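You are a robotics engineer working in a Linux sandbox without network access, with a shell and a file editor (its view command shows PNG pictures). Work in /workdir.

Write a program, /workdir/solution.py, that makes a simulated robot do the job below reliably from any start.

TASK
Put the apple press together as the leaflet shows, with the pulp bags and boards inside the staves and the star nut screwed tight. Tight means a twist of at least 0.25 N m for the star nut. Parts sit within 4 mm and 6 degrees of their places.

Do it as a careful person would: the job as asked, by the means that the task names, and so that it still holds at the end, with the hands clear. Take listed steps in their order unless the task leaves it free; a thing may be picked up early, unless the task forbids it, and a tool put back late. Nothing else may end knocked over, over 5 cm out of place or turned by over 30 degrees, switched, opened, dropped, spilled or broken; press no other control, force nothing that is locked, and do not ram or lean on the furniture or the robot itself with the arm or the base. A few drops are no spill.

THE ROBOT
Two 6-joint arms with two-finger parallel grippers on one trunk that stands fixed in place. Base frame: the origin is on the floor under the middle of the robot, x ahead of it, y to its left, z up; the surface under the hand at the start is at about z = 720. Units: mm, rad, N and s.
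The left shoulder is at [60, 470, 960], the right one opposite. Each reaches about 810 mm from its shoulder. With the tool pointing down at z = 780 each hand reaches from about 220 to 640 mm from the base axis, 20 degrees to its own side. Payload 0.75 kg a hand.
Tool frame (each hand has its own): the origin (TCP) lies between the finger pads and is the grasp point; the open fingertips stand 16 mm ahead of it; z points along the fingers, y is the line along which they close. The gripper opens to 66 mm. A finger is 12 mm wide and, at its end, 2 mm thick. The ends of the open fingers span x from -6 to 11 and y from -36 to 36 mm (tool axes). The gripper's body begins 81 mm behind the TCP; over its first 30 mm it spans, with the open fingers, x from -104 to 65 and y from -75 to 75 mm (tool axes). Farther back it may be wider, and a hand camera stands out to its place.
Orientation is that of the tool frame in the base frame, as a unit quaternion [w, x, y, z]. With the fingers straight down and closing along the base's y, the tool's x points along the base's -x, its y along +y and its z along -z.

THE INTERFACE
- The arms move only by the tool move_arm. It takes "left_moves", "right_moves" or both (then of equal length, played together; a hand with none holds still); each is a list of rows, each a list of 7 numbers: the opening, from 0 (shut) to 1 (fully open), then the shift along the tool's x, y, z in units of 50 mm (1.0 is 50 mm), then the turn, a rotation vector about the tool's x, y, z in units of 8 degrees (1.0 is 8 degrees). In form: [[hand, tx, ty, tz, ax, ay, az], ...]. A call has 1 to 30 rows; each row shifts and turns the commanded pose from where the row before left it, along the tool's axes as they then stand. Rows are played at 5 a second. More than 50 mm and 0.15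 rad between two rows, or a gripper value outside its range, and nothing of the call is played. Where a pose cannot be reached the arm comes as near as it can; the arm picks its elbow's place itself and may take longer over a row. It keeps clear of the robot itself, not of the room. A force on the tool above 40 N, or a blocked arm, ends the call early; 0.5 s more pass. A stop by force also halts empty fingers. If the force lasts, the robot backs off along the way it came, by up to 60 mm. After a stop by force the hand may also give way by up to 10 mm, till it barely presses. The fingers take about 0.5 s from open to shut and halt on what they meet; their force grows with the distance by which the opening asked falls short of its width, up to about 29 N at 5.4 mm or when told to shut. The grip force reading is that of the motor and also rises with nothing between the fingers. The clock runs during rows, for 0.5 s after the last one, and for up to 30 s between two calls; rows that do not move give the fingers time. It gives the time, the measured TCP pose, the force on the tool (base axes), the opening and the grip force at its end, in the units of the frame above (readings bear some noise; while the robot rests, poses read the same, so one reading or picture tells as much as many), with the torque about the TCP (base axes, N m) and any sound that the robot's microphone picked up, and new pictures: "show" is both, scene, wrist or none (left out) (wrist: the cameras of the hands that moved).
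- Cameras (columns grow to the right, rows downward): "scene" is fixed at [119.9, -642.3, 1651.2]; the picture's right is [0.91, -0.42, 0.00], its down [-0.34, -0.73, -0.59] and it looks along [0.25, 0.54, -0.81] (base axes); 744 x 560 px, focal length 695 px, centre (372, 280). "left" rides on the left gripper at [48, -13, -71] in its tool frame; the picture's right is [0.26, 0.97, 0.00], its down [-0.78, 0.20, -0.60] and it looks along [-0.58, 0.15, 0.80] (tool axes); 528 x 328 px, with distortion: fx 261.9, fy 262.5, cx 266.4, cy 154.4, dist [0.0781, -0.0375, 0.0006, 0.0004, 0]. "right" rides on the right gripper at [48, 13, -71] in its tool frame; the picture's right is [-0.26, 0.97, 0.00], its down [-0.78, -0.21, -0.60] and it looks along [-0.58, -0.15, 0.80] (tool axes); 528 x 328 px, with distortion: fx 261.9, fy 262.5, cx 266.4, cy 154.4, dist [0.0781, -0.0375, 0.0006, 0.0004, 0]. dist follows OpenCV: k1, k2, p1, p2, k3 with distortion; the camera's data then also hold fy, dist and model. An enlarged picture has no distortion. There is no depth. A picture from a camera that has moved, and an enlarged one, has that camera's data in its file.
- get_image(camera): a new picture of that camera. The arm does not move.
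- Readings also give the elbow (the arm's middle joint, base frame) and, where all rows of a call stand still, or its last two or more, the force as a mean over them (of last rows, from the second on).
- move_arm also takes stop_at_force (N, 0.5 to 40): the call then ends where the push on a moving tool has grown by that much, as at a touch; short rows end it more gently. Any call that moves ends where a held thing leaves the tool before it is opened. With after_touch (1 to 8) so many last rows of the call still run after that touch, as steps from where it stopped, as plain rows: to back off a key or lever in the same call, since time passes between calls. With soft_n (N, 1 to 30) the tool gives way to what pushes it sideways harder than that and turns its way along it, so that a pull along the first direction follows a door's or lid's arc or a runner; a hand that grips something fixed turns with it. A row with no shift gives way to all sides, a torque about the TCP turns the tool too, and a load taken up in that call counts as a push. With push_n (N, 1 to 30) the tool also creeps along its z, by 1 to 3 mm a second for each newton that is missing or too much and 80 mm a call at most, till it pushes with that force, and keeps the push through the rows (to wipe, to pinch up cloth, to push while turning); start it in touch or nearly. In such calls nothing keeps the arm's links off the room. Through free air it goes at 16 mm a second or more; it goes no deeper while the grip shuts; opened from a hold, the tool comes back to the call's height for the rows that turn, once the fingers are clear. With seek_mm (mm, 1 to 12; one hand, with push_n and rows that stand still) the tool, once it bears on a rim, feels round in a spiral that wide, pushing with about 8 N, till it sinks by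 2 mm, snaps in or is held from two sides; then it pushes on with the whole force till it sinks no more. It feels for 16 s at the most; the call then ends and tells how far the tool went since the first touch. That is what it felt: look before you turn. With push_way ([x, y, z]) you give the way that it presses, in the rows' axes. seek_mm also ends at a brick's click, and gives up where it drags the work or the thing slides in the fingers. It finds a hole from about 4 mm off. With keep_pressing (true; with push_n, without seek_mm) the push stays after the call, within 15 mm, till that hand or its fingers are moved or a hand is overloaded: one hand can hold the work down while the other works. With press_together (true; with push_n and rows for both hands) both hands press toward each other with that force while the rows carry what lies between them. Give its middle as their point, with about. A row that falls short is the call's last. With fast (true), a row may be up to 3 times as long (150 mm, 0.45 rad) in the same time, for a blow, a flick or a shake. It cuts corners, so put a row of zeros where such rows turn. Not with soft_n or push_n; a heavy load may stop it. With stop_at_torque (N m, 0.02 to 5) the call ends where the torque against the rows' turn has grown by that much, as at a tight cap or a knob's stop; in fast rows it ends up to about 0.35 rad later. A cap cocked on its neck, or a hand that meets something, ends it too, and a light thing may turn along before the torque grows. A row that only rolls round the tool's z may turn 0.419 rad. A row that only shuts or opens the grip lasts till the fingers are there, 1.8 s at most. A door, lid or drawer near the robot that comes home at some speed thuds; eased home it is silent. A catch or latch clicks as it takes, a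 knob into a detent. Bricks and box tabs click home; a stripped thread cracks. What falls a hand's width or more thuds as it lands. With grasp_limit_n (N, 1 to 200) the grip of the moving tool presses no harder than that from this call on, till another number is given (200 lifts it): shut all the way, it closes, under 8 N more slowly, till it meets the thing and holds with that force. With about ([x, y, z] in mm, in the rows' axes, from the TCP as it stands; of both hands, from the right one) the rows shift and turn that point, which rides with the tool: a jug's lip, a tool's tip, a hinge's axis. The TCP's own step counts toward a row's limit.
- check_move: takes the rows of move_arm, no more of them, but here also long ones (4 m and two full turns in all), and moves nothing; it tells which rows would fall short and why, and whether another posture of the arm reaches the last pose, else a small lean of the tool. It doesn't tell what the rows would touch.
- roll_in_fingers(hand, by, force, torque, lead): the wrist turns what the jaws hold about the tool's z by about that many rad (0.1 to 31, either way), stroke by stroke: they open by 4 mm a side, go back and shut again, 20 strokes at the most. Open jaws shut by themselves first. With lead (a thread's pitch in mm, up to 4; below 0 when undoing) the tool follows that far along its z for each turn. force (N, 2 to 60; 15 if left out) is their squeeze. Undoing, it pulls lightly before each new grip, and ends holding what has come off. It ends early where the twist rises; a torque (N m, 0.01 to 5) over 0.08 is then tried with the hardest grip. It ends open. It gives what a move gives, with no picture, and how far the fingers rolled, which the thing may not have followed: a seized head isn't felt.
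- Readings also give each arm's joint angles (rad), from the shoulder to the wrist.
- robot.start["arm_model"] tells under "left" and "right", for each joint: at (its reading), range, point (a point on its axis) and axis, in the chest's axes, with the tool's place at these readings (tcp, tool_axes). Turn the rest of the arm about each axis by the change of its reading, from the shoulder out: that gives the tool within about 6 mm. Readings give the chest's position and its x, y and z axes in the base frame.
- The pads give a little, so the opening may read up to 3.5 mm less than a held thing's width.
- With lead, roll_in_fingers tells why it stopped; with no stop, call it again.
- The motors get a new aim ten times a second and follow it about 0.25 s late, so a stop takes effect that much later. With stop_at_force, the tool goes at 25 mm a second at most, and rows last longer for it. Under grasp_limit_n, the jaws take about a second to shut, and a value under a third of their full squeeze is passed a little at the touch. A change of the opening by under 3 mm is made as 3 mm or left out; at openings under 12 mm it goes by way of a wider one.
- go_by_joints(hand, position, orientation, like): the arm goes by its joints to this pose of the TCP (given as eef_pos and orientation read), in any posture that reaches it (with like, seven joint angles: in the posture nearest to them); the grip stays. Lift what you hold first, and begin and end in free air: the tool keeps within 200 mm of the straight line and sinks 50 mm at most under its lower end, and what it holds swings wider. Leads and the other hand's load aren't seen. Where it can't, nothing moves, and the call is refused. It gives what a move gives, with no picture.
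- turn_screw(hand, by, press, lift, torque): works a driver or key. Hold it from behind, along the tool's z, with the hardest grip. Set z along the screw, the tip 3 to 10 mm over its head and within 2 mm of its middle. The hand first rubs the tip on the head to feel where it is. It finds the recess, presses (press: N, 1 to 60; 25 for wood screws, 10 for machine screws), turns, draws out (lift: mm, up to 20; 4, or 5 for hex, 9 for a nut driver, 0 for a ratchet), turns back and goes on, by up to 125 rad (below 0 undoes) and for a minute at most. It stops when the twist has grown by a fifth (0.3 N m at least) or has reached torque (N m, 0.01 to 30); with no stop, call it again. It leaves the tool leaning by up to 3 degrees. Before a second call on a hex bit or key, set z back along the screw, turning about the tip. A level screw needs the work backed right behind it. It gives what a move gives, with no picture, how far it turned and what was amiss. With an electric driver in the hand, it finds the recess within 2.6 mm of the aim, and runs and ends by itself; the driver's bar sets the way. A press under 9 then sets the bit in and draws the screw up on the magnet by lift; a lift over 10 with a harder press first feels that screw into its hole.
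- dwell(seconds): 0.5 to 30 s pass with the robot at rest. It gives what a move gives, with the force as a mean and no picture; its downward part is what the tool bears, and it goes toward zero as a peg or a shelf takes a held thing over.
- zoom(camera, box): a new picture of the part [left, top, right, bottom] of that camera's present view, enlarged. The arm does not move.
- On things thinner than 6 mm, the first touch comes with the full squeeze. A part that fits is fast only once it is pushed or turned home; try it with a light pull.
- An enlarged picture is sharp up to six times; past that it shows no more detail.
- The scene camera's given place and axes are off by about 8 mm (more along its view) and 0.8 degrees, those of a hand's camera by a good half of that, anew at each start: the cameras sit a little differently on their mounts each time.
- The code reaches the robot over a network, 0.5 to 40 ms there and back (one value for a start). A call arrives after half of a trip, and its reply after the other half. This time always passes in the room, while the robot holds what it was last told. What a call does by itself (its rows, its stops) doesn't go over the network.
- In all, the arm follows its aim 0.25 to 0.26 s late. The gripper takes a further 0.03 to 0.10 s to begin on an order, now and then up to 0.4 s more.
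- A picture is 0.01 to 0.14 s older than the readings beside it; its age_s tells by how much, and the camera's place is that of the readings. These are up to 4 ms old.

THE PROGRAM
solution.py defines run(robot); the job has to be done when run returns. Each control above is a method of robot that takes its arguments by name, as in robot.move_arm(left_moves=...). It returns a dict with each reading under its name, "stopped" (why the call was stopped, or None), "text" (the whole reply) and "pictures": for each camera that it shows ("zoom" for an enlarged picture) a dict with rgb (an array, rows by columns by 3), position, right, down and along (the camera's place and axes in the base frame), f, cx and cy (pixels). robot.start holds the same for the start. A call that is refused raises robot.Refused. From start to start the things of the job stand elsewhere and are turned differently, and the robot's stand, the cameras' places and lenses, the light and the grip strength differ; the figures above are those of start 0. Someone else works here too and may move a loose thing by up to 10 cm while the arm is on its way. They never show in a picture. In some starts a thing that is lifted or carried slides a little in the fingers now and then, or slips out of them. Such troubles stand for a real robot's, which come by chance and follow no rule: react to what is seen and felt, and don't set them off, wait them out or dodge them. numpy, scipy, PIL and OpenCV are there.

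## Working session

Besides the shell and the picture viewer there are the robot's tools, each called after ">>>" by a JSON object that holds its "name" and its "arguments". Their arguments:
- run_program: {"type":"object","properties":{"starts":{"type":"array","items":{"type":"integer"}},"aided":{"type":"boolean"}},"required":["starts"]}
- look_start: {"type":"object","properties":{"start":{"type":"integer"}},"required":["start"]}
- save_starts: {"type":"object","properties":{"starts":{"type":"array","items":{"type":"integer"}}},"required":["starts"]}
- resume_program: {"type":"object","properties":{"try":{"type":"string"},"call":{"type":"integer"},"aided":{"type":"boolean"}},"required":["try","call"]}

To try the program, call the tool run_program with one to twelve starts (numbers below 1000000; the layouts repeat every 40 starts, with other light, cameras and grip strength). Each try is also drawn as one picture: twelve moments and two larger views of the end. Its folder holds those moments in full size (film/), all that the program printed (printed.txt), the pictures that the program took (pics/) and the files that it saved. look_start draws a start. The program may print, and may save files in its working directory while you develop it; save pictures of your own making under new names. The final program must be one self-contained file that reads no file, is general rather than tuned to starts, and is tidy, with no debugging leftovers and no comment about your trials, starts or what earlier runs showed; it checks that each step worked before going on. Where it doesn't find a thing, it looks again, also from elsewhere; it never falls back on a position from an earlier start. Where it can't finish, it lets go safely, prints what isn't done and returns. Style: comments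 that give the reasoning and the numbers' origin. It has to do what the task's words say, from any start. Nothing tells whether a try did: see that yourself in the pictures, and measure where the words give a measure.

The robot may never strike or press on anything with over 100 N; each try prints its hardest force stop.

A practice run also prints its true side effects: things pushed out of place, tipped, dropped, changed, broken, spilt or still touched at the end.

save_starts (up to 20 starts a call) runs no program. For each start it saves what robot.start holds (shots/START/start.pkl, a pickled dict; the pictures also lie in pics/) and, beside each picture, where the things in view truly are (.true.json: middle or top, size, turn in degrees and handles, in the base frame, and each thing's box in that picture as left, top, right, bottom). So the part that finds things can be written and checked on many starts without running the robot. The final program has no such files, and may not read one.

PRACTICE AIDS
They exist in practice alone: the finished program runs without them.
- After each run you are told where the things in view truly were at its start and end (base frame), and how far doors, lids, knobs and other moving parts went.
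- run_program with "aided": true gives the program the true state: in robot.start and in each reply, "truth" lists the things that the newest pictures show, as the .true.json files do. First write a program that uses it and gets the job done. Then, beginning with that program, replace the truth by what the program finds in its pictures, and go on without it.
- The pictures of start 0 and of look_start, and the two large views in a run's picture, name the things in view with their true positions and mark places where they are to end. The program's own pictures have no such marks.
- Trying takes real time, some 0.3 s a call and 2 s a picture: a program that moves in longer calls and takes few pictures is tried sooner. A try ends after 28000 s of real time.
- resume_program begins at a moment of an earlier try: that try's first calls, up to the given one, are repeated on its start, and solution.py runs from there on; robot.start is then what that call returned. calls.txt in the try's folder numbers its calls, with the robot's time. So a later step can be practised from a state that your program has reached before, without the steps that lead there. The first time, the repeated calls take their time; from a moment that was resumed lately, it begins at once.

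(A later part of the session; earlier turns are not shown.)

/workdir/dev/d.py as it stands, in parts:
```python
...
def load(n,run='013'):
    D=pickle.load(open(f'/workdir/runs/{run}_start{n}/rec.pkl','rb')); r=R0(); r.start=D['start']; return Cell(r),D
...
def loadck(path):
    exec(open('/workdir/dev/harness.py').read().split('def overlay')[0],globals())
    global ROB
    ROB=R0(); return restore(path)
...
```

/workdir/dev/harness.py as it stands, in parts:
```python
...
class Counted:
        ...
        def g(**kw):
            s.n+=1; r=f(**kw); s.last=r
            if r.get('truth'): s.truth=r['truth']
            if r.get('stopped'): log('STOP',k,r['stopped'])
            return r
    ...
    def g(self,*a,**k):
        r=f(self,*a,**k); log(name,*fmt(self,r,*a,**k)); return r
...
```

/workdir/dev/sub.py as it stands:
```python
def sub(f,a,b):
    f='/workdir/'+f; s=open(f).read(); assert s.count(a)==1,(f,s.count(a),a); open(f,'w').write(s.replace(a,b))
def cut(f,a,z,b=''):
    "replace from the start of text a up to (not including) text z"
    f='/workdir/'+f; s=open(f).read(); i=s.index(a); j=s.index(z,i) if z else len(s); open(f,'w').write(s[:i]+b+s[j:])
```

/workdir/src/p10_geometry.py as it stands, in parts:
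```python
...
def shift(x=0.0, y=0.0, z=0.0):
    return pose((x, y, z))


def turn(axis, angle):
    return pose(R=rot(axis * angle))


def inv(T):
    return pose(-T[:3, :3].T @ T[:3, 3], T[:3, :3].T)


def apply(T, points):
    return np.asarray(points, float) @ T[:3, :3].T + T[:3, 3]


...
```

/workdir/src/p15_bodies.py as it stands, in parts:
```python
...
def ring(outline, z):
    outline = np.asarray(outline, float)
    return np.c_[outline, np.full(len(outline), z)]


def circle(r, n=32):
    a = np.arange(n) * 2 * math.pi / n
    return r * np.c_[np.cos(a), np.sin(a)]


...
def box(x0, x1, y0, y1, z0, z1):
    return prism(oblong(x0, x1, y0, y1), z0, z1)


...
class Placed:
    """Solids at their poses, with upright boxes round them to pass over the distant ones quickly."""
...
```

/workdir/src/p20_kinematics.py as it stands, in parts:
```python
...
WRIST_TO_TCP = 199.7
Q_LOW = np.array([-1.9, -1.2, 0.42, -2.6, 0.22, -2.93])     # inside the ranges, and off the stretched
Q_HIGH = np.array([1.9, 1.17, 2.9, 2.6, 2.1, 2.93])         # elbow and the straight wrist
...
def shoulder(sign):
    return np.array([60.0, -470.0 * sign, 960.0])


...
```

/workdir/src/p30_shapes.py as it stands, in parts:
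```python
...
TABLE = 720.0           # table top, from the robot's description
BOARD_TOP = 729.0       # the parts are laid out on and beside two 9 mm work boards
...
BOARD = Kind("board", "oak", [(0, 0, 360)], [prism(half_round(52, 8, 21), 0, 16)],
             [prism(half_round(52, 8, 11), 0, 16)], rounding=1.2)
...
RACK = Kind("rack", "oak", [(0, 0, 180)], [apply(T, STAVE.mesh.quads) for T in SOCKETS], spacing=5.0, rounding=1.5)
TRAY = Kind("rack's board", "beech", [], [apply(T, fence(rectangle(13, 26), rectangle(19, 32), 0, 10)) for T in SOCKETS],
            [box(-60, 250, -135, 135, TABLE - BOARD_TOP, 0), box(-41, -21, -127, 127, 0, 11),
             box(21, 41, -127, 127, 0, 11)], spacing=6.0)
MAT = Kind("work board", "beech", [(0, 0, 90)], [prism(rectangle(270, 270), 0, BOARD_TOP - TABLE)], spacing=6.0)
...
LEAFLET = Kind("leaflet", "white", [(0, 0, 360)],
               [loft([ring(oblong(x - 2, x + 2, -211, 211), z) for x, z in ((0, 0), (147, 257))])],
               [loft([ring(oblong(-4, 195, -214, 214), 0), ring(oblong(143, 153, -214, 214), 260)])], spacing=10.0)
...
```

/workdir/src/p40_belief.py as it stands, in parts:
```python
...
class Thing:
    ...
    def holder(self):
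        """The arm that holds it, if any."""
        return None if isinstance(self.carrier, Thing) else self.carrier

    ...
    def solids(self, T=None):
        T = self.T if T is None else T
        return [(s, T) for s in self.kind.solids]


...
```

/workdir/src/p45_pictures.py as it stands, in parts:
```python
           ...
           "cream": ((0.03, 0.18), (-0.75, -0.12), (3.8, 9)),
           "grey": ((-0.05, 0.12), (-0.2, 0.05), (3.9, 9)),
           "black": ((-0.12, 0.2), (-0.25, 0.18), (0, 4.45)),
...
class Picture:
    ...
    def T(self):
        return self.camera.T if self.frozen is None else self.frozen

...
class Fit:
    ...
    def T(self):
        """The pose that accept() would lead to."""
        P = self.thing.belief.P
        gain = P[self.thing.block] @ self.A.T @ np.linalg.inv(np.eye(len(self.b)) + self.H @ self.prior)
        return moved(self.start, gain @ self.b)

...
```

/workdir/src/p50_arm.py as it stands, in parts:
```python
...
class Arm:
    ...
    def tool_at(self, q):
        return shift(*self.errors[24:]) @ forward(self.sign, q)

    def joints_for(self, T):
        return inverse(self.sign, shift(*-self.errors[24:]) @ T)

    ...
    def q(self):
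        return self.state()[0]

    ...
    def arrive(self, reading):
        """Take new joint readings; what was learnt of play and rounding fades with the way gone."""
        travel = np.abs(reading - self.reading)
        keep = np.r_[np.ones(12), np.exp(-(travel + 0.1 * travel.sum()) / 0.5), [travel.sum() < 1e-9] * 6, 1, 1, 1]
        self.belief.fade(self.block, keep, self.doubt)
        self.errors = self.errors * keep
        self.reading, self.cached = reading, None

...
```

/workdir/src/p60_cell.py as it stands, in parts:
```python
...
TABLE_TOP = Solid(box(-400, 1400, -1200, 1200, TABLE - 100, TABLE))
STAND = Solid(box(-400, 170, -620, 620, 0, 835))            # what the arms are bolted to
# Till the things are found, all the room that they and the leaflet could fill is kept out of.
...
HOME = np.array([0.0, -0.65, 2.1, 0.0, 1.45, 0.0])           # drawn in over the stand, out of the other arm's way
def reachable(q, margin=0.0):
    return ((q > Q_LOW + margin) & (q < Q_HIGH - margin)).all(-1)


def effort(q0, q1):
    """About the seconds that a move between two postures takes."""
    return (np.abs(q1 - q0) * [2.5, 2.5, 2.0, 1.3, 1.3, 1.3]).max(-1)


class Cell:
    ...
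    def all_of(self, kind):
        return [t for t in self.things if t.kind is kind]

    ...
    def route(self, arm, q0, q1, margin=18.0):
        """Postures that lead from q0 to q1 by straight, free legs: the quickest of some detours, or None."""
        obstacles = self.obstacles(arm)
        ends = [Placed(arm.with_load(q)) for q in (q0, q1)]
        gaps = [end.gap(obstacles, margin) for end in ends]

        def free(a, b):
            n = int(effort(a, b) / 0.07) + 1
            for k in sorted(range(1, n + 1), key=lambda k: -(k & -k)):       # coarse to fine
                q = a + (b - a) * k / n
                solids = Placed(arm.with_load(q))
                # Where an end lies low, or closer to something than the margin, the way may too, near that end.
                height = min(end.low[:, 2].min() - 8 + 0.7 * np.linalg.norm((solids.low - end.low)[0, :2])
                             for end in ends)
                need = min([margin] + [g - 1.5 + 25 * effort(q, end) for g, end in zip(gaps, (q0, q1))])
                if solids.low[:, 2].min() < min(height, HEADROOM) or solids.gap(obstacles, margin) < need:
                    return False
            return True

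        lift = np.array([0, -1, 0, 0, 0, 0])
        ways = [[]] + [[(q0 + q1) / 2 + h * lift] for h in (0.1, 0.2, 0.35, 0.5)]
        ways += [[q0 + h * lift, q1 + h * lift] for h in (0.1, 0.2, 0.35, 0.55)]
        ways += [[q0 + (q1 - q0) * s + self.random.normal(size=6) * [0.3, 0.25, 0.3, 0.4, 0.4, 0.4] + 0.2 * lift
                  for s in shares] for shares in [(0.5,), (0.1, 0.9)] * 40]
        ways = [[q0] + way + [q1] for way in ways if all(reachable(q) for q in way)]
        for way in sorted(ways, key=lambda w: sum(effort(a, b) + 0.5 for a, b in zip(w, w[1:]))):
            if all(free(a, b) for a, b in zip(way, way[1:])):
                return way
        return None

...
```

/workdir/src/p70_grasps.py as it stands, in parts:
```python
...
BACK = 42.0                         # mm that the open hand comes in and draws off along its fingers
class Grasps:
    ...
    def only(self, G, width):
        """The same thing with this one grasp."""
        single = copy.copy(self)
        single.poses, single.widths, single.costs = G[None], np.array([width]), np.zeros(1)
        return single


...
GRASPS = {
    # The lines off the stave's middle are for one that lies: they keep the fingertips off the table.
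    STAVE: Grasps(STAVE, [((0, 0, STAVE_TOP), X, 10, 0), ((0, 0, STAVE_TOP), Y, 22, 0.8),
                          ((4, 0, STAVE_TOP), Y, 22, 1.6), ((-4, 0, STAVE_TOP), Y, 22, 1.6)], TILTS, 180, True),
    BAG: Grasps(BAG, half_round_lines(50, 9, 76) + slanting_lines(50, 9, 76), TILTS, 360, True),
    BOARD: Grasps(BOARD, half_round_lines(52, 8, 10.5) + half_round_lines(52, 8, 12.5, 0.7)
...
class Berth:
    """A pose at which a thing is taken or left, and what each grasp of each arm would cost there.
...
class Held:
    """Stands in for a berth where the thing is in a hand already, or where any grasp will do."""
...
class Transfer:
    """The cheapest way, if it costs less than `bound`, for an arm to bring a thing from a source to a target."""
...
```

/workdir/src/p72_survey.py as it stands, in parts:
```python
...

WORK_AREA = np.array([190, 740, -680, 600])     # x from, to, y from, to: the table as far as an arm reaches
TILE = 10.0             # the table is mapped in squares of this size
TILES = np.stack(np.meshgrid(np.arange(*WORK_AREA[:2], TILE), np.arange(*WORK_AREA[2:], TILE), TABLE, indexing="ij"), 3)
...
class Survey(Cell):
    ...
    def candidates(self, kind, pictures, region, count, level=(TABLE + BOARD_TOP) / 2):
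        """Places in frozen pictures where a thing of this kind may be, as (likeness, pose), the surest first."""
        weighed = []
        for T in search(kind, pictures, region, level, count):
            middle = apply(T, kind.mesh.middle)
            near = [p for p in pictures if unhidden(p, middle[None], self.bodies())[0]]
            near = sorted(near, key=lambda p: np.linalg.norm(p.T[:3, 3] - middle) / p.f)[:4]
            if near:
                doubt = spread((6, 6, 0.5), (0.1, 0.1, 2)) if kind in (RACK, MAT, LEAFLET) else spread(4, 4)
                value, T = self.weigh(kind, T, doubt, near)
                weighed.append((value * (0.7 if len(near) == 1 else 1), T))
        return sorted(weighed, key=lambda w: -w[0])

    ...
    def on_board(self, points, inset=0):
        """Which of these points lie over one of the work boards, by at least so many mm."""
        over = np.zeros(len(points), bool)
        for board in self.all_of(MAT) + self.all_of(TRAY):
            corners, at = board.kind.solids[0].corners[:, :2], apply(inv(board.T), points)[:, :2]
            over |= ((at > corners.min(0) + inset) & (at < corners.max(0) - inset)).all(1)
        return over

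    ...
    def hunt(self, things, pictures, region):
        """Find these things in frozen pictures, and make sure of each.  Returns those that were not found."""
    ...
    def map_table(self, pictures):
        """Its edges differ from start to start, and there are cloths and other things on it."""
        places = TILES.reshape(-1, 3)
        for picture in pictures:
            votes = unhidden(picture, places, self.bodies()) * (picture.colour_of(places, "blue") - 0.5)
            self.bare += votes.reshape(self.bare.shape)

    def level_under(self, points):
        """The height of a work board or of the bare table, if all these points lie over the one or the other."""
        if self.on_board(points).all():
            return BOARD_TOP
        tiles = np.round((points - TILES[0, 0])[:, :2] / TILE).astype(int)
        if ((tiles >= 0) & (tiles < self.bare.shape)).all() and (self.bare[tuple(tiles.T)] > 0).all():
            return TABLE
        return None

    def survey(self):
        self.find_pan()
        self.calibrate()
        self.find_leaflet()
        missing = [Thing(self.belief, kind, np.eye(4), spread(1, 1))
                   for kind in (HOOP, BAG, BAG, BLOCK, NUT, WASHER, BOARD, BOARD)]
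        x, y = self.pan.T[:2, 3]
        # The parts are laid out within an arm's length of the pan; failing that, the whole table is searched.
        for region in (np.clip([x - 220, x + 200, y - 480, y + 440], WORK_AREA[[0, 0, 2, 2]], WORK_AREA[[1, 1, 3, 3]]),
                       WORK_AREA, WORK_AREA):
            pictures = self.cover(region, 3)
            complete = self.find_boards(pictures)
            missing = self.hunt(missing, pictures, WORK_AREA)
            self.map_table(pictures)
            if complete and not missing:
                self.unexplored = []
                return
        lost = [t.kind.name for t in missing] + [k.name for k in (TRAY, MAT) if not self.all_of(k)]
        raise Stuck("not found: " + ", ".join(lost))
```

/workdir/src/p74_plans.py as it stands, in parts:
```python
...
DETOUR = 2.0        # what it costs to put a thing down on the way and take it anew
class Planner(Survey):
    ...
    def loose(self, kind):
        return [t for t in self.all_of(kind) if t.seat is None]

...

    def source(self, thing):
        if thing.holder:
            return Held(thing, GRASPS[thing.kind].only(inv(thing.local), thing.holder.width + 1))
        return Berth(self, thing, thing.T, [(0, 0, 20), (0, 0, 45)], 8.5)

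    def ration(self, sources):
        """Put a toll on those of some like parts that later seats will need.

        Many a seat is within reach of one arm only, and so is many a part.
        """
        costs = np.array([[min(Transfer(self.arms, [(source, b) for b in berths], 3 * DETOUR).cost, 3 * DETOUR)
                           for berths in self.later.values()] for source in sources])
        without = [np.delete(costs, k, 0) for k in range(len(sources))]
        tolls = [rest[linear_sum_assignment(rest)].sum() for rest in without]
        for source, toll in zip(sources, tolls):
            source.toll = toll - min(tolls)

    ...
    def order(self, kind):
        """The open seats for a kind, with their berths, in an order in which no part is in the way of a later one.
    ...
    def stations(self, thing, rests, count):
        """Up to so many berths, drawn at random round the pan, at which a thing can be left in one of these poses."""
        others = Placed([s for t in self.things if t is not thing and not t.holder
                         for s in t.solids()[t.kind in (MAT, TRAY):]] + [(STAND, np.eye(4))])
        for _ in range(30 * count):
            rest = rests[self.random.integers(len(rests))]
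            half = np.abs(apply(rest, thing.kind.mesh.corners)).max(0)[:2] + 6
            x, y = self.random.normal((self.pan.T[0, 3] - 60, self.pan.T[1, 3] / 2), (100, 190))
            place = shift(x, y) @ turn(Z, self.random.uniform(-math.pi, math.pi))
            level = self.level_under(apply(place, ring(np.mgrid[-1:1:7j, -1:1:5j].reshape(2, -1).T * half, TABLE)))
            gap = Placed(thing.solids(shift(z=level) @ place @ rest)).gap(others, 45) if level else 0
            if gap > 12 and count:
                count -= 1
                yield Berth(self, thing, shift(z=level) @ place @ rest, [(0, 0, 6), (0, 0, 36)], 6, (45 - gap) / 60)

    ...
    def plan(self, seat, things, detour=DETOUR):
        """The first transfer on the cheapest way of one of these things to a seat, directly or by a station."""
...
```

```bash
cd /workdir; cat dev/sub.py; cat dev/why.py; cat dev/d.py; cat dev/pl.py; ls runs | tr '\n' ' '
```

```text
def sub(f,a,b):
    f='/workdir/'+f; s=open(f).read(); assert s.count(a)==1,(f,s.count(a),a); open(f,'w').write(s.replace(a,b))
def cut(f,a,z,b=''):
    "replace from the start of text a up to (not including) text z"
    f='/workdir/'+f; s=open(f).read(); i=s.index(a); j=s.index(z,i) if z else len(s); open(f,'w').write(s[:i]+b+s[j:])
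# python dev/why.py RUN/ck_N.pkl KIND
exec(open('/workdir/dev/d.py').read())
c=loadck('/workdir/runs/'+sys.argv[1]); kind=globals()[sys.argv[2]]; g=GRASPS[kind]
print('pan',c.pan.T[:2,3],'%.0f'%math.degrees(heading(c.pan.T)))
for th in c.loose(kind):
    s=c.source(th); print('thing',centre(th),'yaw %.0f lean %.0f'%(math.degrees(heading(th.T)),lean(th.T)),[(a.name,'%.2f'%s.least(a,s.grasps).min(),'%.2f'%Transfer([a],[(s,Held(th,s.grasps))]).cost) for a in c.arms])
for seat in c.open_seats([s for st in STEPS for s in st if s.kind is kind]):
    B=c.berths(seat,th); print('seat',round(math.degrees(heading(c.pan.T@seat.local))),len(B),[(a.name,'%.2f'%min([np.inf]+[b.least(a,g).min() for b in B]),'%.2f'%Transfer([a],[(Held(th,b.grasps),b) for b in B]).cost) for a in c.arms])
    for a in c.arms:
        ok=[(min(b.cost(a,g,k)[0] for b in B)+g.costs[k],k) for k in range(len(g.poses))] if B else []
        for v,k in sorted(ok)[:6]:
            if v<np.inf: print('   ',a.name,k,'%.2f'%v,'z',g.poses[k][:3,2],'y',g.poses[k][:3,1],'at',apply(g.poses[k],PAD))
import glob,pickle,time,sys
for f in sorted(glob.glob('/workdir/src/p*.py')): exec(compile(open(f).read(),f,'exec'))
from PIL import Image
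np.set_printoptions(precision=2,suppress=True,linewidth=200)
def show(ims,cols=2,out='/tmp/v.png'):
    h=max(i.shape[0] for i in ims); w=max(i.shape[1] for i in ims); M=np.zeros((h*((len(ims)+cols-1)//cols),w*cols,3),np.uint8)
    for k,i in enumerate(ims): M[k//cols*h:k//cols*h+i.shape[0],k%cols*w:k%cols*w+i.shape[1]]=i
    Image.fromarray(M).save(out)
def draw(p,items,scale=1,col=(0,255,0),im=None,occl=True):
    if im is None: im=cv2.resize(p.rgb,None,fx=scale,fy=scale,interpolation=cv2.INTER_AREA if scale<1 else cv2.INTER_CUBIC)
    for k,(m,T) in enumerate(items):
        for u in Outline(p,m,T,(items[:k]+items[k+1:]+p.robot_solids) if occl else []).uv:
            cv2.circle(im,tuple(int(round(x*16)) for x in (u+.5)*scale-.5),10,col,-1,cv2.LINE_AA,4)
    return im
def label(im,t): cv2.putText(im,str(t),(4,16),0,.5,(0,0,0),3); cv2.putText(im,str(t),(4,16),0,.5,(255,255,255),1); return im
class R0: pass
def load(n,run='013'):
    D=pickle.load(open(f'/workdir/runs/{run}_start{n}/rec.pkl','rb')); r=R0(); r.start=D['start']; return Cell(r),D
def goto(c,d):
    for a,q,w in zip(c.arms,d['q'],d['w']): a.arrive(q); a.width=w
    return Picture(dict(scene=c.scene,left=c.arms[0].camera,right=c.arms[1].camera)[d['cam']],d['data'],c.robot_solids())
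def truepan(D): tp=[t for t in D['truth'] if 'pan' in t['name']][0]; return shift(*tp['centre'][:2],720)@turn(Z,rad(tp['yaw']))@shift(0,11)
STARTS=[0,1,2,4,6,7,13,15,17]
def truerack(D):
    S=[t for t in D['truth'] if 'stave' in t['name']]; c=np.array([t['centre'][:2] for t in S]); return shift(*(c.min(0)+c.max(0))/2,729)@turn(Z,rad(S[0]['yaw']+90))
def calibrated(n):
    c,D=load(n); P=truepan(D); K=truerack(D)
    pan=c.add(PAN,P,spread((.4,.4,.3),(.03,.03,.4))); rack=c.add(RACK,K,spread((1,1,.3),(.03,.03,.5)))
    for it in range(2):
        pics=[]
        for d in D['rec']:
            p=goto(c,d); p.tag=d['tag']
            for th in (pan,rack)[:it+1]:
                f=c.fit(th,[p])
                if f.score>0.4 and f.amount>40: f.accept()
            pics.append(p.freeze())
        if it==0:
            for o in c.arms+[a.camera for a in c.arms]+[c.scene]: c.belief.restart(o.block,np.diag(o.doubt**2))
            pan.put(P,spread((.4,.4,.3),(.03,.03,.4)))
    for p in pics: p.maps={}
    return c,D,pics
import json
def shot_truth(n):
    allt={}
    for cam in('scene','left','right'):
        for t in json.load(open(f'/workdir/shots/{n}/pics/000_{cam}.true.json'))['things']: allt[(t['name'],tuple(t['centre']))]=t
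    return dict(truth=list(allt.values()))
def blank(n):
    r=R0(); r.start=pickle.load(open(f'/workdir/shots/{n}/start.pkl','rb')); c=Cell(r); c.unexplored=[]; return c
def closeups():
    A=pickle.load(open('/workdir/runs/009_start0/cal.pkl','rb')); r=R0(); r.start=A['start']; c=Cell(r); P=shift(453,-40,720)@turn(Z,rad(-90)); out={}
    def go(d):
        for a in c.arms: a.arrive(read_joints(d['read'],a.name)); a.width=d['read'][a.name+'_width']
        return Picture(c.arms[d['side']=='right'].camera,d['pic'],c.robot_solids())
    pan=c.add(PAN,P,spread((.4,.4,.3),(.03,.03,.4)))
    for it in range(2):
        for d in A['D']:
            if d['what']=='pan':
                f=c.fit(pan,[go(d)])
                if f.score>.4: f.accept()
        if it==0:
            for o in c.arms+[a.camera for a in c.arms]: c.belief.restart(o.block,np.diag(o.doubt**2))
    for d in A['D']: out.setdefault(d['what'],[]).append(go(d).freeze())
    return c,out
def loadck(path):
    exec(open('/workdir/dev/harness.py').read().split('def overlay')[0],globals())
    global ROB
    ROB=R0(); return restore(path)
def centre(t): return t.middle
exec(open('/workdir/dev/d.py').read())
exec(open('/workdir/dev/h_job.py').read().split('def adopt(c):')[1].split('_lg=')[0].join(['def adopt(c):','']))
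def prep(p,front):
    c=adopt(loadck('/workdir/runs/'+p))
    for a in c.arms: a.both=c.arms
    c.bare=(TILES[:,:,0,0]>front)*1.
    for b in c.all_of(MAT)+c.all_of(TRAY):
        k=b.kind.solids[0].corners[:,:2]; at=apply(inv(b.T),TILES.reshape(-1,3))[:,:2]; c.bare[((at>k.min(0)-5)&(at<k.max(0)+5)).all(1).reshape(c.bare.shape)]=-1
    return c
def tell(c,kind):
    seats=list(c.order(kind))
    for th in c.loose(kind):
        t=time.time()
        try:
            r=c.plan(seats[0],[th]); print(centre(th),r.arm.name,'->',r.target.seat is not None,r.goal[:3,3],'cost %.2f tilt %.0f'%(r.cost,180-lean(r.grasp)),'closing',r.grasp[:3,1],'%.1fs'%(time.time()-t))
        except Stuck as e: print(centre(th),e,'%.1fs'%(time.time()-t))
if __name__=='__main__':
  for p,front in(('039_start9/ck_251.pkl',280),('039_start14/ck_204.pkl',250),('024_start1/ck_99.pkl',300),('024_start6/ck_101.pkl',300)):
    c=prep(p,front); print(p,c.pan.T[:2,3]); tell(c,BOARD)
002_start0 003_start1 004_start1 005_start1 006_start7 007_start2 008_start15 008_start2 009_start0 010_start0 011_start3 011_start4 012_start0 012_start1 013_start0 013_start1 013_start13 013_start15 013_start17 013_start2 013_start4 013_start6 013_start7 013_start9 014_start0 014_start1 014_start15 014_start4 014_start7 015_start0 016_start0 017_start0 018_start0 019_start0 020_start0 021_start0 022_start0 023_start0 024_start0 024_start1 024_start6 025_start0 026_start0 027_start0 028_start0 029_start0 030_start0 031_start0 032_start0 033_start0 034_start0 035_start0 036_start0 037_start0 038_start10 038_start11 038_start12 038_start13 038_start14 038_start2 038_start3 038_start5 038_start8 038_start9 039_start10 039_start11 039_start12 039_start13 039_start14 039_start2 039_start3 039_start5 039_start8 039_start9 040_start0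 041_start1 041_start15 041_start6 041_start7 042_start15 042_start6 042_start7 043_start0 043_start12 043_start14 043_start17 043_start18 043_start2 043_start3 043_start4 043_start5 043_start9 
```

```bash
cd /workdir; cat > /tmp/e1.py <<'EOF'
exec(open('/workdir/dev/sub.py').read())
# 1 source rooms
cut('src/p74_plans.py','    def source(self, thing):','    def ration','''    def source(self, thing):
        """The fingers open well clear of a thing, unless it is in the pan or something else is too close for that."""
        if thing.holder:
            return Held(thing, GRASPS[thing.kind].only(inv(thing.local), thing.holder.width + 1))
        for room in (8.5, 5, 3)[2 * int(np.linalg.norm((thing.middle - self.pan.T[:3, 3])[:2]) < 80):]:
            berth = Berth(self, thing, thing.T, [(0, 0, 20), (0, 0, 45)], room)
            if self.taking(berth) < 2 * DETOUR:
                break
        return berth

    def taking(self, source):
        return Transfer(self.arms, [(source, Held(source.thing, source.grasps))]).cost

''')
# 3,4,5 table
sub('src/p72_survey.py','WORK_AREA = np.array([190, 740, -680, 600]) ','WORK_AREA = np.array([170, 780, -680, 600]) ')
sub('src/p45_pictures.py','"grey": ((-0.05, 0.12), (-0.2, 0.05), (3.9, 9)),','"grey": ((-0.05, 0.12), (-0.2, 0.05), (3.3, 9)),')
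sub('src/p60_cell.py','box(-400, 170, -620, 620, 0, 835)','box(-400, 163, -620, 620, 0, 835)')
cut('src/p72_survey.py','    def level_under(self, points):','    def survey(self):','''    def over_table(self, point):
        """Whether a point lies within the table's outline.  The floor beyond it has the colour of oak."""
        known = [TILES[ndimage.binary_opening(self.bare > 0, iterations=2)]]
        known += [apply(b.T, b.kind.solids[0].corners) for b in self.all_of(MAT) + self.all_of(TRAY) + [self.pan]]
        outline = cv2.convexHull(np.concatenate(known)[:, :2].astype(np.float32))
        return cv2.pointPolygonTest(outline, tuple(point[:2]), True) > -2 * TILE

    def level_under(self, kind, place, rest):
        """The height at which a thing would lie firmly there, on the bare table or a work board, or else None."""
        points = apply(rest, kind.mesh.points)
        shadow = np.mgrid[-1:1:7j, -1:1:7j].reshape(2, -1).T * (np.abs(points).max(0)[:2] + 6)
        shadow, feet = apply(place, ring(shadow, 0)), apply(place, points[points[:, 2] < 1])
        tiles = np.round((shadow - TILES[0, 0])[:, :2] / TILE).astype(int)
        bare = np.pad(self.bare, 1)[tuple(np.clip(tiles + 1, 0, np.array(self.bare.shape) + 1).T)] > 0
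        if bare.all() and not self.on_board(shadow).any():
            return TABLE
        # It may stick out over a board's edge, as long as it is borne well past its middle in every direction.
        spans = (feet - feet.mean(0))[:, :2] @ circle(1, 12).T
        borne = spans[self.on_board(feet, 4)].max(0, initial=0) > 0.4 * spans.max(0)
        return BOARD_TOP if borne.all() and (bare | self.on_board(shadow, -TILE)).all() else None

''')
sub('src/p72_survey.py','''            missing = self.hunt(missing, pictures, WORK_AREA)
            self.map_table(pictures)
''','''            self.map_table(pictures)
            missing = self.hunt(missing, pictures, WORK_AREA)
''')
sub('src/p72_survey.py','''            if near:
                doubt =''','''            if near and (kind in (RACK, MAT, LEAFLET) or self.over_table(middle)):
                doubt =''')
cut('src/p74_plans.py','''            half = np.abs(apply(rest''','''            gap = Placed(thing.solids(shift''','''            x, y = self.random.normal((self.pan.T[0, 3] - 60, self.pan.T[1, 3] / 2), (100, 190))
            place = shift(x, y) @ turn(Z, self.random.uniform(-math.pi, math.pi))
            level = self.level_under(thing.kind, place, rest)
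''')
EOF
python /tmp/e1.py; python dev/why.py 043_start12/ck_751.pkl HOOP; python dev/why.py 042_start6/ck_97.pkl BOARD | grep -v '^   '
```

```text
pan [ 488.89 -160.38] -89
thing [553.14  86.34 751.43] yaw 83 lean 0 [('left', '0.02', '0.02'), ('right', 'inf', 'inf')]
seat -89 1 [('left', 'inf', 'inf'), ('right', '0.00', '0.00')]
    right 21 0.00 z [ 0.  0. -1.] y [-1. -0. -0.] at [66.  0. 35.]
    right 20 0.00 z [ 0.  0. -1.] y [1. 0. 0.] at [66.  0. 35.]
    right 22 0.01 z [ 0.    0.14 -0.99] y [1. 0. 0.] at [66.  0. 35.]
    right 23 0.01 z [ 0.    0.14 -0.99] y [-1. -0. -0.] at [66.  0. 35.]
    right 19 0.01 z [ 0.   -0.14 -0.99] y [-1. -0. -0.] at [66.  0. 35.]
    right 16 0.04 z [ 0.   -0.28 -0.96] y [1. 0. 0.] at [66.  0. 35.]
pan [523.44  63.74] 109
thing [ 675.23 -128.75  736.89] yaw 85 lean 1 [('left', 'inf', 'inf'), ('right', 'inf', 'inf')]
thing [ 715.53 -275.29  734.95] yaw 76 lean 11 [('left', 'inf', 'inf'), ('right', 'inf', 'inf')]
seat 109 3 [('left', '0.01', '1.09'), ('right', '0.24', 'inf')]
seat -71 3 [('left', '0.04', '1.13'), ('right', '0.64', 'inf')]
```

```bash
cd /workdir; cat > /tmp/t.py <<'EOF'
exec(open('/workdir/dev/d.py').read())
c=loadck('/workdir/runs/042_start6/ck_97.pkl'); g=GRASPS[BOARD]; a=c.arms[1]
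for th in c.loose(BOARD):
    b=Berth(c,th,th.T,[(0,0,20),(0,0,45)],8.5); q,cost,least=b.survey(a,g)
    tools=(th.T@g.symmetries)[:,None]@g.poses
    m=np.minimum(q-Q_LOW,Q_HIGH-q).min(0)   # s,k,6
    w=tools[...,:3,3]-WRIST_TO_TCP*tools[...,:3,2]-shoulder(1); d=np.linalg.norm(w,axis=-1)
    print(th.middle, 'max wrist dist',np.sqrt(305.85**2+300**2+600*305.85*np.cos(.45-.196)))
    for k in np.argsort(np.where(tools[0,:,2,2]<0,d[0],1e9))[:40:2]:
        print(k,'d %.0f'%d[0,k],'z',tools[0,k,:3,2],'y',tools[0,k,:3,1],'q',q[-1,0,k],'margin',m[0,k].min().round(2))
EOF
python /tmp/t.py
```

```text
[ 675.23 -128.75  736.89] max wrist dist 600.9711429437322
800 d 561 z [ 0.57  0.76 -0.3 ] y [-0.8   0.6  -0.01] q [ 0.38  1.26  0.99  2.08  0.6  -2.36] margin -0.09
803 d 562 z [ 0.54  0.72 -0.43] y [ 0.8  -0.6   0.01] q [0.39 1.22 0.98 1.81 0.49 1.04] margin -0.05
798 d 564 z [ 0.59  0.79 -0.17] y [-0.8   0.6  -0.01] q [ 0.37  1.32  0.97  2.26  0.74 -2.52] margin -0.15
805 d 569 z [ 0.5   0.66 -0.55] y [ 0.8  -0.6   0.01] q [0.4  1.2  0.93 1.36 0.44 1.48] margin -0.03
716 d 577 z [ 0.43  0.85 -0.31] y [-0.89  0.45 -0.01] q [ 0.32  1.33  0.84  1.76  0.75 -2.13] margin -0.16
719 d 578 z [ 0.41  0.8  -0.44] y [ 0.89 -0.45  0.01] q [0.33 1.29 0.83 1.52 0.67 1.22] margin -0.12
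807 d 580 z [ 0.45  0.59 -0.66] y [ 0.8  -0.6   0.01] q [0.42 1.21 0.82 0.86 0.49 1.97] margin -0.04
715 d 582 z [ 0.45  0.88 -0.17] y [ 0.89 -0.45  0.01] q [0.31 1.41 0.79 1.94 0.85 0.86] margin -0.24
721 d 582 z [ 0.38  0.74 -0.56] y [ 0.89 -0.45  0.01] q [0.35 1.27 0.78 1.21 0.64 1.52] margin -0.1
723 d 591 z [ 0.34  0.66 -0.67] y [ 0.89 -0.45  0.01] q [0.37 1.28 0.67 0.88 0.69 1.85] margin -0.11
809 d 595 z [ 0.4   0.51 -0.76] y [ 0.8  -0.6   0.01] q [0.43 1.27 0.62 0.5  0.67 2.34] margin -0.1
635 d 599 z [ 0.27  0.86 -0.44] y [ 0.96 -0.29  0.01] q [0.29 1.42 0.54 1.3  0.89 1.39] margin -0.25
632 d 600 z [ 0.28  0.91 -0.31] y [-0.96  0.29 -0.01] q [ 0.28  1.47  0.53  1.49  0.93 -1.89] margin -0.3
637 d 602 z [ 0.25  0.79 -0.56] y [ 0.96 -0.29  0.01] q [0.31 1.4  0.5  1.07 0.89 1.6 ] margin -0.23
725 d 604 z [ 0.3   0.57 -0.76] y [ 0.89 -0.45  0.01] q [0.39 1.36 0.44 0.58 0.86 2.15] margin -0.19
631 d 606 z [ 0.29  0.94 -0.17] y [ 0.96 -0.29  0.01] q [0.26 1.6  0.38 1.63 0.99 1.18] margin -0.43
639 d 608 z [ 0.22  0.71 -0.67] y [ 0.96 -0.29  0.01] q [0.33 1.47 0.29 0.8  0.98 1.87] margin -0.3
811 d 614 z [ 0.33  0.42 -0.85] y [ 0.8  -0.6   0.01] q [0.45 1.45 0.2  0.28 1.   2.57] margin -0.28
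810 d 618 z [ 0.33  0.42 -0.85] y [-0.8   0.6  -0.01] q [ 0.46  1.44  0.2   0.28  1.   -0.57] margin -0.27
727 d 620 z [ 0.25  0.47 -0.85] y [ 0.89 -0.45  0.01] q [0.42 1.45 0.2  0.38 1.07 2.34] margin -0.28
[ 715.53 -275.29  734.95] max wrist dist 600.9711429437322
799 d 553 z [ 0.66  0.68 -0.31] y [ 0.68 -0.72 -0.13] q [0.12 1.25 1.06 2.   0.71 0.92] margin -0.08
801 d 556 z [ 0.62  0.66 -0.44] y [ 0.68 -0.72 -0.13] q [0.13 1.21 1.04 1.73 0.62 1.18] margin -0.04
803 d 564 z [ 0.55  0.62 -0.56] y [ 0.68 -0.72 -0.13] q [0.14 1.19 0.97 1.37 0.58 1.53] margin -0.02
715 d 574 z [ 0.54  0.79 -0.28] y [ 0.79 -0.59 -0.15] q [0.07 1.33 0.88 1.74 0.87 1.13] margin -0.16
805 d 576 z [ 0.48  0.57 -0.66] y [ 0.68 -0.72 -0.13] q [0.15 1.2  0.86 0.99 0.63 1.9 ] margin -0.03
716 d 577 z [ 0.49  0.77 -0.41] y [-0.79  0.59  0.15] q [ 0.08  1.29  0.85  1.5   0.81 -1.79] margin -0.12
719 d 582 z [ 0.44  0.72 -0.53] y [ 0.79 -0.59 -0.15] q [0.09 1.28 0.79 1.25 0.8  1.57] margin -0.11
807 d 591 z [ 0.4   0.51 -0.76] y [ 0.68 -0.72 -0.13] q [0.17 1.25 0.67 0.67 0.77 2.22] margin -0.08
720 d 594 z [ 0.37  0.67 -0.64] y [-0.79  0.59  0.15] q [ 0.11  1.31  0.63  0.95  0.87 -1.27] margin -0.14
630 d 601 z [ 0.39  0.88 -0.26] y [-0.88  0.44  0.17] q [ 0.03  1.5   0.52  1.51  1.06 -1.77] margin -0.33
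633 d 602 z [ 0.35  0.85 -0.39] y [ 0.88 -0.44 -0.17] q [0.04 1.47 0.5  1.33 1.04 1.51] margin -0.3
723 d 605 z [ 0.3   0.6  -0.74] y [ 0.79 -0.59 -0.15] q [0.13 1.39 0.41 0.71 1.01 2.11] margin -0.22
634 d 607 z [ 0.31  0.81 -0.51] y [-0.88  0.44  0.17] q [ 0.06  1.49  0.34  1.1   1.08 -1.4 ] margin -0.32
809 d 611 z [ 0.31  0.44 -0.84] y [ 0.68 -0.72 -0.13] q [0.19 1.46 0.2  0.44 1.1  2.49] margin -0.29
808 d 615 z [ 0.31  0.44 -0.84] y [-0.68  0.72  0.13] q [ 0.19  1.45  0.2   0.43  1.1  -0.65] margin -0.28
725 d 621 z [ 0.23  0.52 -0.83] y [ 0.79 -0.59 -0.15] q [0.15 1.46 0.2  0.54 1.19 2.28] margin -0.29
724 d 625 z [ 0.23  0.52 -0.83] y [-0.79  0.59  0.15] q [ 0.16  1.45  0.2   0.54  1.19 -0.85] margin -0.28
811 d 632 z [ 0.21  0.36 -0.91] y [ 0.68 -0.72 -0.13] q [0.21 1.43 0.2  0.34 1.23 2.55] margin -0.26
255 d 635 z [ 0.17  0.92 -0.35] y [ 0.95 -0.25 -0.18] q [-0.03  1.62  0.2   1.25  1.35  1.59] margin -0.45
254 d 635 z [ 0.17  0.92 -0.35] y [-0.95  0.25  0.18] q [-0.03  1.61  0.2   1.25  1.35 -1.54] margin -0.44
```

```bash
cd /workdir; python - <<'EOF'
import pickle
s=pickle.load(open('shots/6/start.pkl','rb'))
for side in('left','right'):
    m=s['arm_model'][side]
    js=m['joints'] if 'joints' in m else m
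    for j in js: print(side,j if not isinstance(j,dict) else {k:j[k] for k in ('at','range')})
EOF
grep -n "left off\|right off" runs/043_*/log.txt | cut -c1-140 | head -30
```

```text
left at
left range
left point
left axis
left slides
left tcp
left tool_axes
right at
right range
right point
right axis
right slides
right tcp
right tool_axes
runs/043_start0/log.txt:97:  96     0 left off [-0.26  0.02 -0.04  0.54  1.2   0.2 ] base [-0.22  0.36 -1.  ] cast [-0.05  0.05]
runs/043_start0/log.txt:98:  96     0 right off [ 0.06 -0.04  0.08 -0.43  0.9   0.68] base [-0.19 -0.17 -1.69] cast [-0.02  0.03]
runs/043_start12/log.txt:96:  94     0 left off [ 0.87 -0.36  0.   -3.04 -0.08 -2.19] base [-0.51 -1.76 -1.99] cast [-0.03  0.02]
runs/043_start12/log.txt:97:  94     0 right off [-0.76 -0.37  0.34  1.68  0.17  2.1 ] base [ 0.91  1.33 -2.09] cast [-0.04  0.02]
runs/043_start14/log.txt:99: 101     0 left off [-1.09  0.3  -0.5   2.07  0.5  -2.91] base [ 0.61  1.69 -1.12] cast [-0.01  0.03]
runs/043_start14/log.txt:100: 101     0 right off [ 0.62  0.75 -0.55 -1.08 -1.52 -1.72] base [-0.55 -1.6   1.54] cast [-0.03  0.03]
runs/043_start17/log.txt:98:  96     0 left off [-1.82  0.01  0.43  1.78  1.74  4.12] base [ 1.2   0.35 -3.16] cast [-0.02 -0.  ]
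runs/043_start17/log.txt:99:  96     0 right off [ 1.59 -0.1  -0.2  -1.88 -3.05 -0.61] base [-2.14 -0.03 -0.85] cast [-0.05  0.02]
runs/043_start18/log.txt:98: 101     0 left off [-0.2  -0.4   0.04  0.95 -0.56  0.69] base [-0.69  2.2  -3.99] cast [-0.03  0.03]
runs/043_start18/log.txt:99: 101     0 right off [-1.11 -0.41  0.14  3.59 -0.03 -1.91] base [ 0.86 -1.9  -2.28] cast [ 0.03 -0.01]
runs/043_start2/log.txt:96:  95     0 left off [ 0.01  0.35 -0.03 -1.31  0.51  3.63] base [ 0.17 -2.64 -0.72] cast [ 0.02 -0.05]
runs/043_start2/log.txt:97:  95     0 right off [ 1.7   0.38 -0.21 -5.52 -0.59  2.09] base [-1.    3.21 -1.35] cast [ 0.02 -0.05]
runs/043_start3/log.txt:137: 160     0 left off [-1.78 -0.27 -0.42  6.3  -0.57 -1.62] base [ 0.18  4.64 -1.82] cast [-0.03  0.  ]
runs/043_start3/log.txt:138: 160     0 right off [-1.05  0.16 -0.3   2.77 -0.55  0.24] base [-0.75 -4.3  -1.16] cast [ 0.   -0.05]
runs/043_start4/log.txt:93:  89     0 left off [-0.45 -1.24  0.35  1.62  0.95  6.22] base [ 0.7  -0.07 -3.51] cast [-0.05  0.05]
runs/043_start4/log.txt:94:  89     0 right off [ 0.39 -0.05 -0.39 -0.12  1.01  3.26] base [-0.63 -0.21 -1.34] cast [-0.02  0.02]
runs/043_start9/log.txt:97:  96     0 left off [-1.4  -0.15 -0.25  3.54 -0.13  1.21] base [ 0.62  2.53 -2.27] cast [-0.04  0.07]
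runs/043_start9/log.txt:98:  96     0 right off [-0.06 -0.11 -0.04  1.15 -1.98 -2.95] base [-0.66 -2.12 -1.37] cast [-0.04  0.06]
```

```bash
cd /workdir; python - <<'EOF'
import pickle
s=pickle.load(open('shots/6/start.pkl','rb'))
for side in('left','right'):
    m=s['arm_model'][side]; print(side,m['at'],m['range'])
EOF
cat dev/feas3.py
```

```text
left [-0.84683, 0.03595, 0.0, 1.66103, -0.00244, 1.47323, -0.84422] [[-3.05433, 3.05433], [-1.81514, 1.22173], [0.0, 0.0], [0.03491, 3.10669], [-3.05433, 3.05433], [-1.8326, 2.19911], [-3.05433, 3.05433]]
right [0.89692, 0.23859, 0.0, 1.46712, -0.00122, 1.45176, 0.89256] [[-3.05433, 3.05433], [-1.81514, 1.22173], [0.0, 0.0], [0.03491, 3.10669], [-3.05433, 3.05433], [-1.8326, 2.19911], [-3.05433, 3.05433]]
# feasibility of all seats for the known pans (+ extra mm farther out)
exec(open('/workdir/dev/d.py').read())
import json
extra=float(sys.argv[1]); only=[int(a) for a in sys.argv[2:]]
c=loadck('/workdir/runs/043_start18/ck_101.pkl'); c.later={}
for a in c.arms: a.errors[:]=0; a.cached=None
pan=c.pan; leaf=c.all_of(LEAFLET)[0]; L=leaf.local.copy(); P0=pan.T.copy()
pans={}
for n in range(20):
    tp=[t for t in json.load(open(f'/workdir/shots/{n}/pics/000_scene.true.json'))['things'] if 'pan' in t['name']]
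    if tp: pans[n]=shift(*tp[0]['centre'][:2],720)@turn(Z,rad(tp[0]['yaw']))@shift(0,11)
far=lambda T:min(np.linalg.norm((T[:3,3]-shoulder(s))[:2]) for s in(1,-1))
for n in sorted(pans,key=lambda n:-far(pans[n])):
    if only and n not in only: continue
    pan.local=shift(extra)@pans[n]; leaf.local=shift(*(pan.T-P0)[:2,3])@L; c.things=[pan,leaf]; out=[]
    for kind in dict.fromkeys(st[0].kind for st in STEPS):
        r=[]
        for seat,B in c.order(kind).items():
            p=copy.copy(c.probe); p.kind,p.local,p.seat=kind,pan.T@seat.local,seat
            r.append(Transfer(c.arms,[(Held(p,GRASPS[kind]),b) for b in B]).cost); c.things.append(p)
        out.append(kind.name[:3]+' '+' '.join('%.1f'%v for v in (sorted(r)[-3:])))
    print(n,pan.T[:2,3].round(),'%.0f'%math.degrees(heading(pan.T)),'d%.0f'%far(pan.T),' | '.join(out),flush=True)
```

```bash
cd /workdir; cat > /tmp/e2.py <<'EOF'
exec(open('/workdir/dev/sub.py').read())
# 6 route
cut('src/p60_cell.py','''        ways += [[q0 + (q1 - q0) * s + self.random''','''        ways = [[q0] + way''','''        for shares in [(0.5,), (0.1, 0.9), (0, 1), (0, 0.5, 1)] * 100:
            size = self.random.uniform(0.3, 1.3) * np.array([0.3, 0.25, 0.3, 0.4, 0.4, 0.4])
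            ways.append([q0 + (q1 - q0) * s + size * (self.random.normal(size=6) + 0.8 * lift) for s in shares])
''')
EOF
python /tmp/e2.py; sed -n '/^2[0-9][0-9][0-9]/p' /dev/null; tail -30 runs/043_start14/log.txt | cut -c1-220
```

```text
  File "solution.py", line 2390, in attempt
    return step(*arguments)
  File "solution.py", line 2412, in move_once
    if not self.deliver(transfer, leeway if transfer.target.seat else (10, 2.5)):
           ~~~~~~~~~~~~^^^^^^^^^^^^^^^^^^^^^^^^^^^^^^^^^^^^^^^^^^^^^^^^^^^^^^^^^
  File "solution.py", line 2614, in g
    r=f(self,*a,**k); log(name,*fmt(self,r,*a,**k)); return r
  File "solution.py", line 2323, in deliver
    if not self.arrive(transfer):
           ~~~~~~~~~~~^^^^^^^^^^
  File "solution.py", line 2614, in g
    r=f(self,*a,**k); log(name,*fmt(self,r,*a,**k)); return r
  File "solution.py", line 2279, in arrive
    self.approach(arm, tool(high))
    ~~~~~~~~~~~~~^^^^^^^^^^^^^^^^^
  File "solution.py", line 2190, in approach
    self.go(arm, q)
    ~~~~~~~^^^^^^^^
  File "solution.py", line 1234, in go
    raise Stuck(f"the {arm.name} arm finds no free way")
<run_path>.Stuck: the left arm finds no free way

 464     0   fit 167 pan sr like 0.69 score 0.80 col 0.81 n 676 surp 1.6 moved [ 0.04 -0.    0.01] [-0.   -0.   -0.03]
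 470     0   fit 168 stave sl like 0.55 score 0.80 col 0.61 n 104 surp 2.0 moved [ 2.21  0.23 -1.18] [ 0.45 -2.24  0.32]
 473     0   fit 169 stave sl like 0.64 score 0.78 col 0.71 n 160 surp 2.8 moved [-0.65 -0.45  0.19] [-0.25  0.52 -0.39]
 473     0 bring (tool axes) [-1.62  0.72 -1.3 ] -> [-1.62  0.72 -1.3 ] 0
 473     0 arrive True off [-0.78  8.03 -0.33] [ 0.39 -0.33  0.08] grasp off 1.7 mm 1.7 deg
 474   587 sink -1.00 off [-0.69 -3.35  0.6 ] [ 0.17 -0.32  0.19] F [-2.6  4.8  4.2]
 476     0   fit 170 stave sl like 0.70 score 0.80 col 0.80 n 168 surp 1.1 moved [-0.04 -0.4   0.81] [-0.5   0.26 -0.08]
 478   590 deliver True off [-0.68 -2.45  0.1 ] [ 0.67 -0.38  0.5 ]
```

```bash
cd /workdir; grep -n "plan\|take\|FILLED\|CLOSE" runs/043_start14/log.txt | tail -8 | cut -c1-220; cat > /tmp/e3.py <<'EOF'
exec(open('/workdir/dev/sub.py').read())
cut('src/p60_cell.py','''        lift = np.array([0, -1, 0, 0, 0, 0])''','''        ways = [[q0] + way''','''        def exits(q):
            """The hand raised, or drawn back along its fingers."""
            T = arm.tool_at(q)
            out = arm.joints_for(np.array([S for h in (50, 110) for S in (shift(z=h) @ T, T @ shift(z=-h))]))
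            return [e for e in out if reachable(e) and effort(e, q) < 1.5] + [q + h * lift for h in (0.1, 0.25, 0.5)]

        lift = np.array([0, -1, 0, 0, 0, 0])
        pairs = [(a, b) for a in exits(q0) for b in exits(q1)]
        ways = [[]] + [[(q0 + q1) / 2 + h * lift] for h in (0.1, 0.2, 0.35, 0.5)] + [[a, b] for a, b in pairs]
        for k in range(300):
            a, b = pairs[k % len(pairs)]
            size = self.random.uniform(0.3, 1.3) * np.array([0.3, 0.25, 0.3, 0.4, 0.4, 0.4])
            via = a + (b - a) * self.random.uniform() + size * (self.random.normal(size=6) + 0.8 * lift)
            ways.append([[via], [via, b], [a, via], [a, via, b]][k % 4])
''')
EOF
python /tmp/e3.py; cat > dev/rt.py <<'EOF'
# python dev/rt.py RUN/ck KIND : plan all remaining seats of a kind offline and try the routes
exec(open('/workdir/dev/d.py').read())
c=loadck('/workdir/runs/'+sys.argv[1]); kind=globals()[sys.argv[2]]
for a in c.arms: a.arrive(HOME.copy())
c.later=c.order(kind)
for seat in list(c.later):
    del c.later[seat]; things=c.loose(kind); det=DETOUR
    for k in range(5):
        t0=time.time(); tr=c.plan(seat,things,det); tp=time.time()-t0; th=tr.source.thing; a=tr.arm
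        q0=a.joints_for(tr.source.way[-1]@th.T@tr.grasp); q1=a.joints_for(tr.target.way[-1]@tr.goal@tr.grasp)
        qa=a.joints_for(th.T@tr.grasp@shift(z=-BACK)); a.width=tr.width+2*tr.source.room
        t0=time.time(); r0=[c.route(a,HOME,qa) for _ in range(3)]
        th.carrier=a; th.local=inv(tr.grasp); a.load=th; a.width=tr.width
        r=[c.route(a,q0,q1) for _ in range(3)]; a.load=None; th.carrier=None; th.local=tr.goal
        print(a.name,'seat' if tr.target.seat else 'station',tr.goal[:3,3],'cost %.1f plan %.1fs'%(tr.cost,tp),[w and len(w) for w in r0],[w and len(w) for w in r],'%.1fs'%((time.time()-t0)/3),flush=True)
        things=[th]; det*=3
        if tr.target.seat: th.seat=seat; break
EOF
python dev/rt.py 043_start14/ck_448.pkl STAVE
```

```text
276: 382     0 plan stave1 left [387.64 221.65 789.25] -> stave1 [433.62  62.47 750.12] cost 0.05 tilt 0 w 10.00 way [-7.95 20.49 55.01]
280: 391   488 take True width 8.80 of 10.00
292: 412     0 FILLED stave1 misfit 1.5 mm 0.9 deg truth-belief (array([ 0.43, -0.75,  0.14]), -240.0, 1)
294: 412     0 plan stave0 left [385.74 177.69 789.26] -> stave0 [465.18  65.89 750.14] cost 0.03 tilt 8 w 10.00 way [ 3.38 21.72 55.01]
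299: 422   515 take True width 8.80 of 10.00
314: 448     0 FILLED stave0 misfit 0.7 mm 0.8 deg truth-belief (array([-0.2 ,  0.38,  0.15]), 90.0, 0)
316: 448     0 plan stave9 left [327.59 268.27 789.23] -> stave9 [516.04  -3.78 750.12] cost 1.24 tilt 48 w 10.00 way [12.27 20.33 55.01]
320: 458   556 take True width 8.80 of 10.00
left seat [516.04  -3.78 750.12] cost 1.2 plan 0.5s [2, 2, 2] [4, 3, 4] 0.2s
left seat [512.64  27.61 750.13] cost 0.5 plan 0.1s [2, 2, 2] [3, 3, 3] 0.1s
left station [ 342.54 -211.81  740.  ] cost 0.7 plan 2.7s [2, 2, 2] [4, 4, 4] 0.2s
right seat [503.28 -32.66 750.11] cost 1.8 plan 0.1s [2, 2, 2] [3, 3, 3] 0.1s
left seat [494.01  53.1  750.14] cost 0.3 plan 0.0s [2, 2, 2] [4, 3, 3] 0.1s
right seat [477.79 -51.3  750.1 ] cost 0.8 plan 0.0s [2, 2, 2] [3, 3, 3] 0.1s
left station [296.02 -91.71 725.  ] cost 3.1 plan 4.4s [2, 2, 2] [3, 3, 3] 0.1s
right seat [446.4  -54.69 750.1 ] cost 3.3 plan 0.1s [2, 2, 2] [3, 3, 3] 0.2s
```

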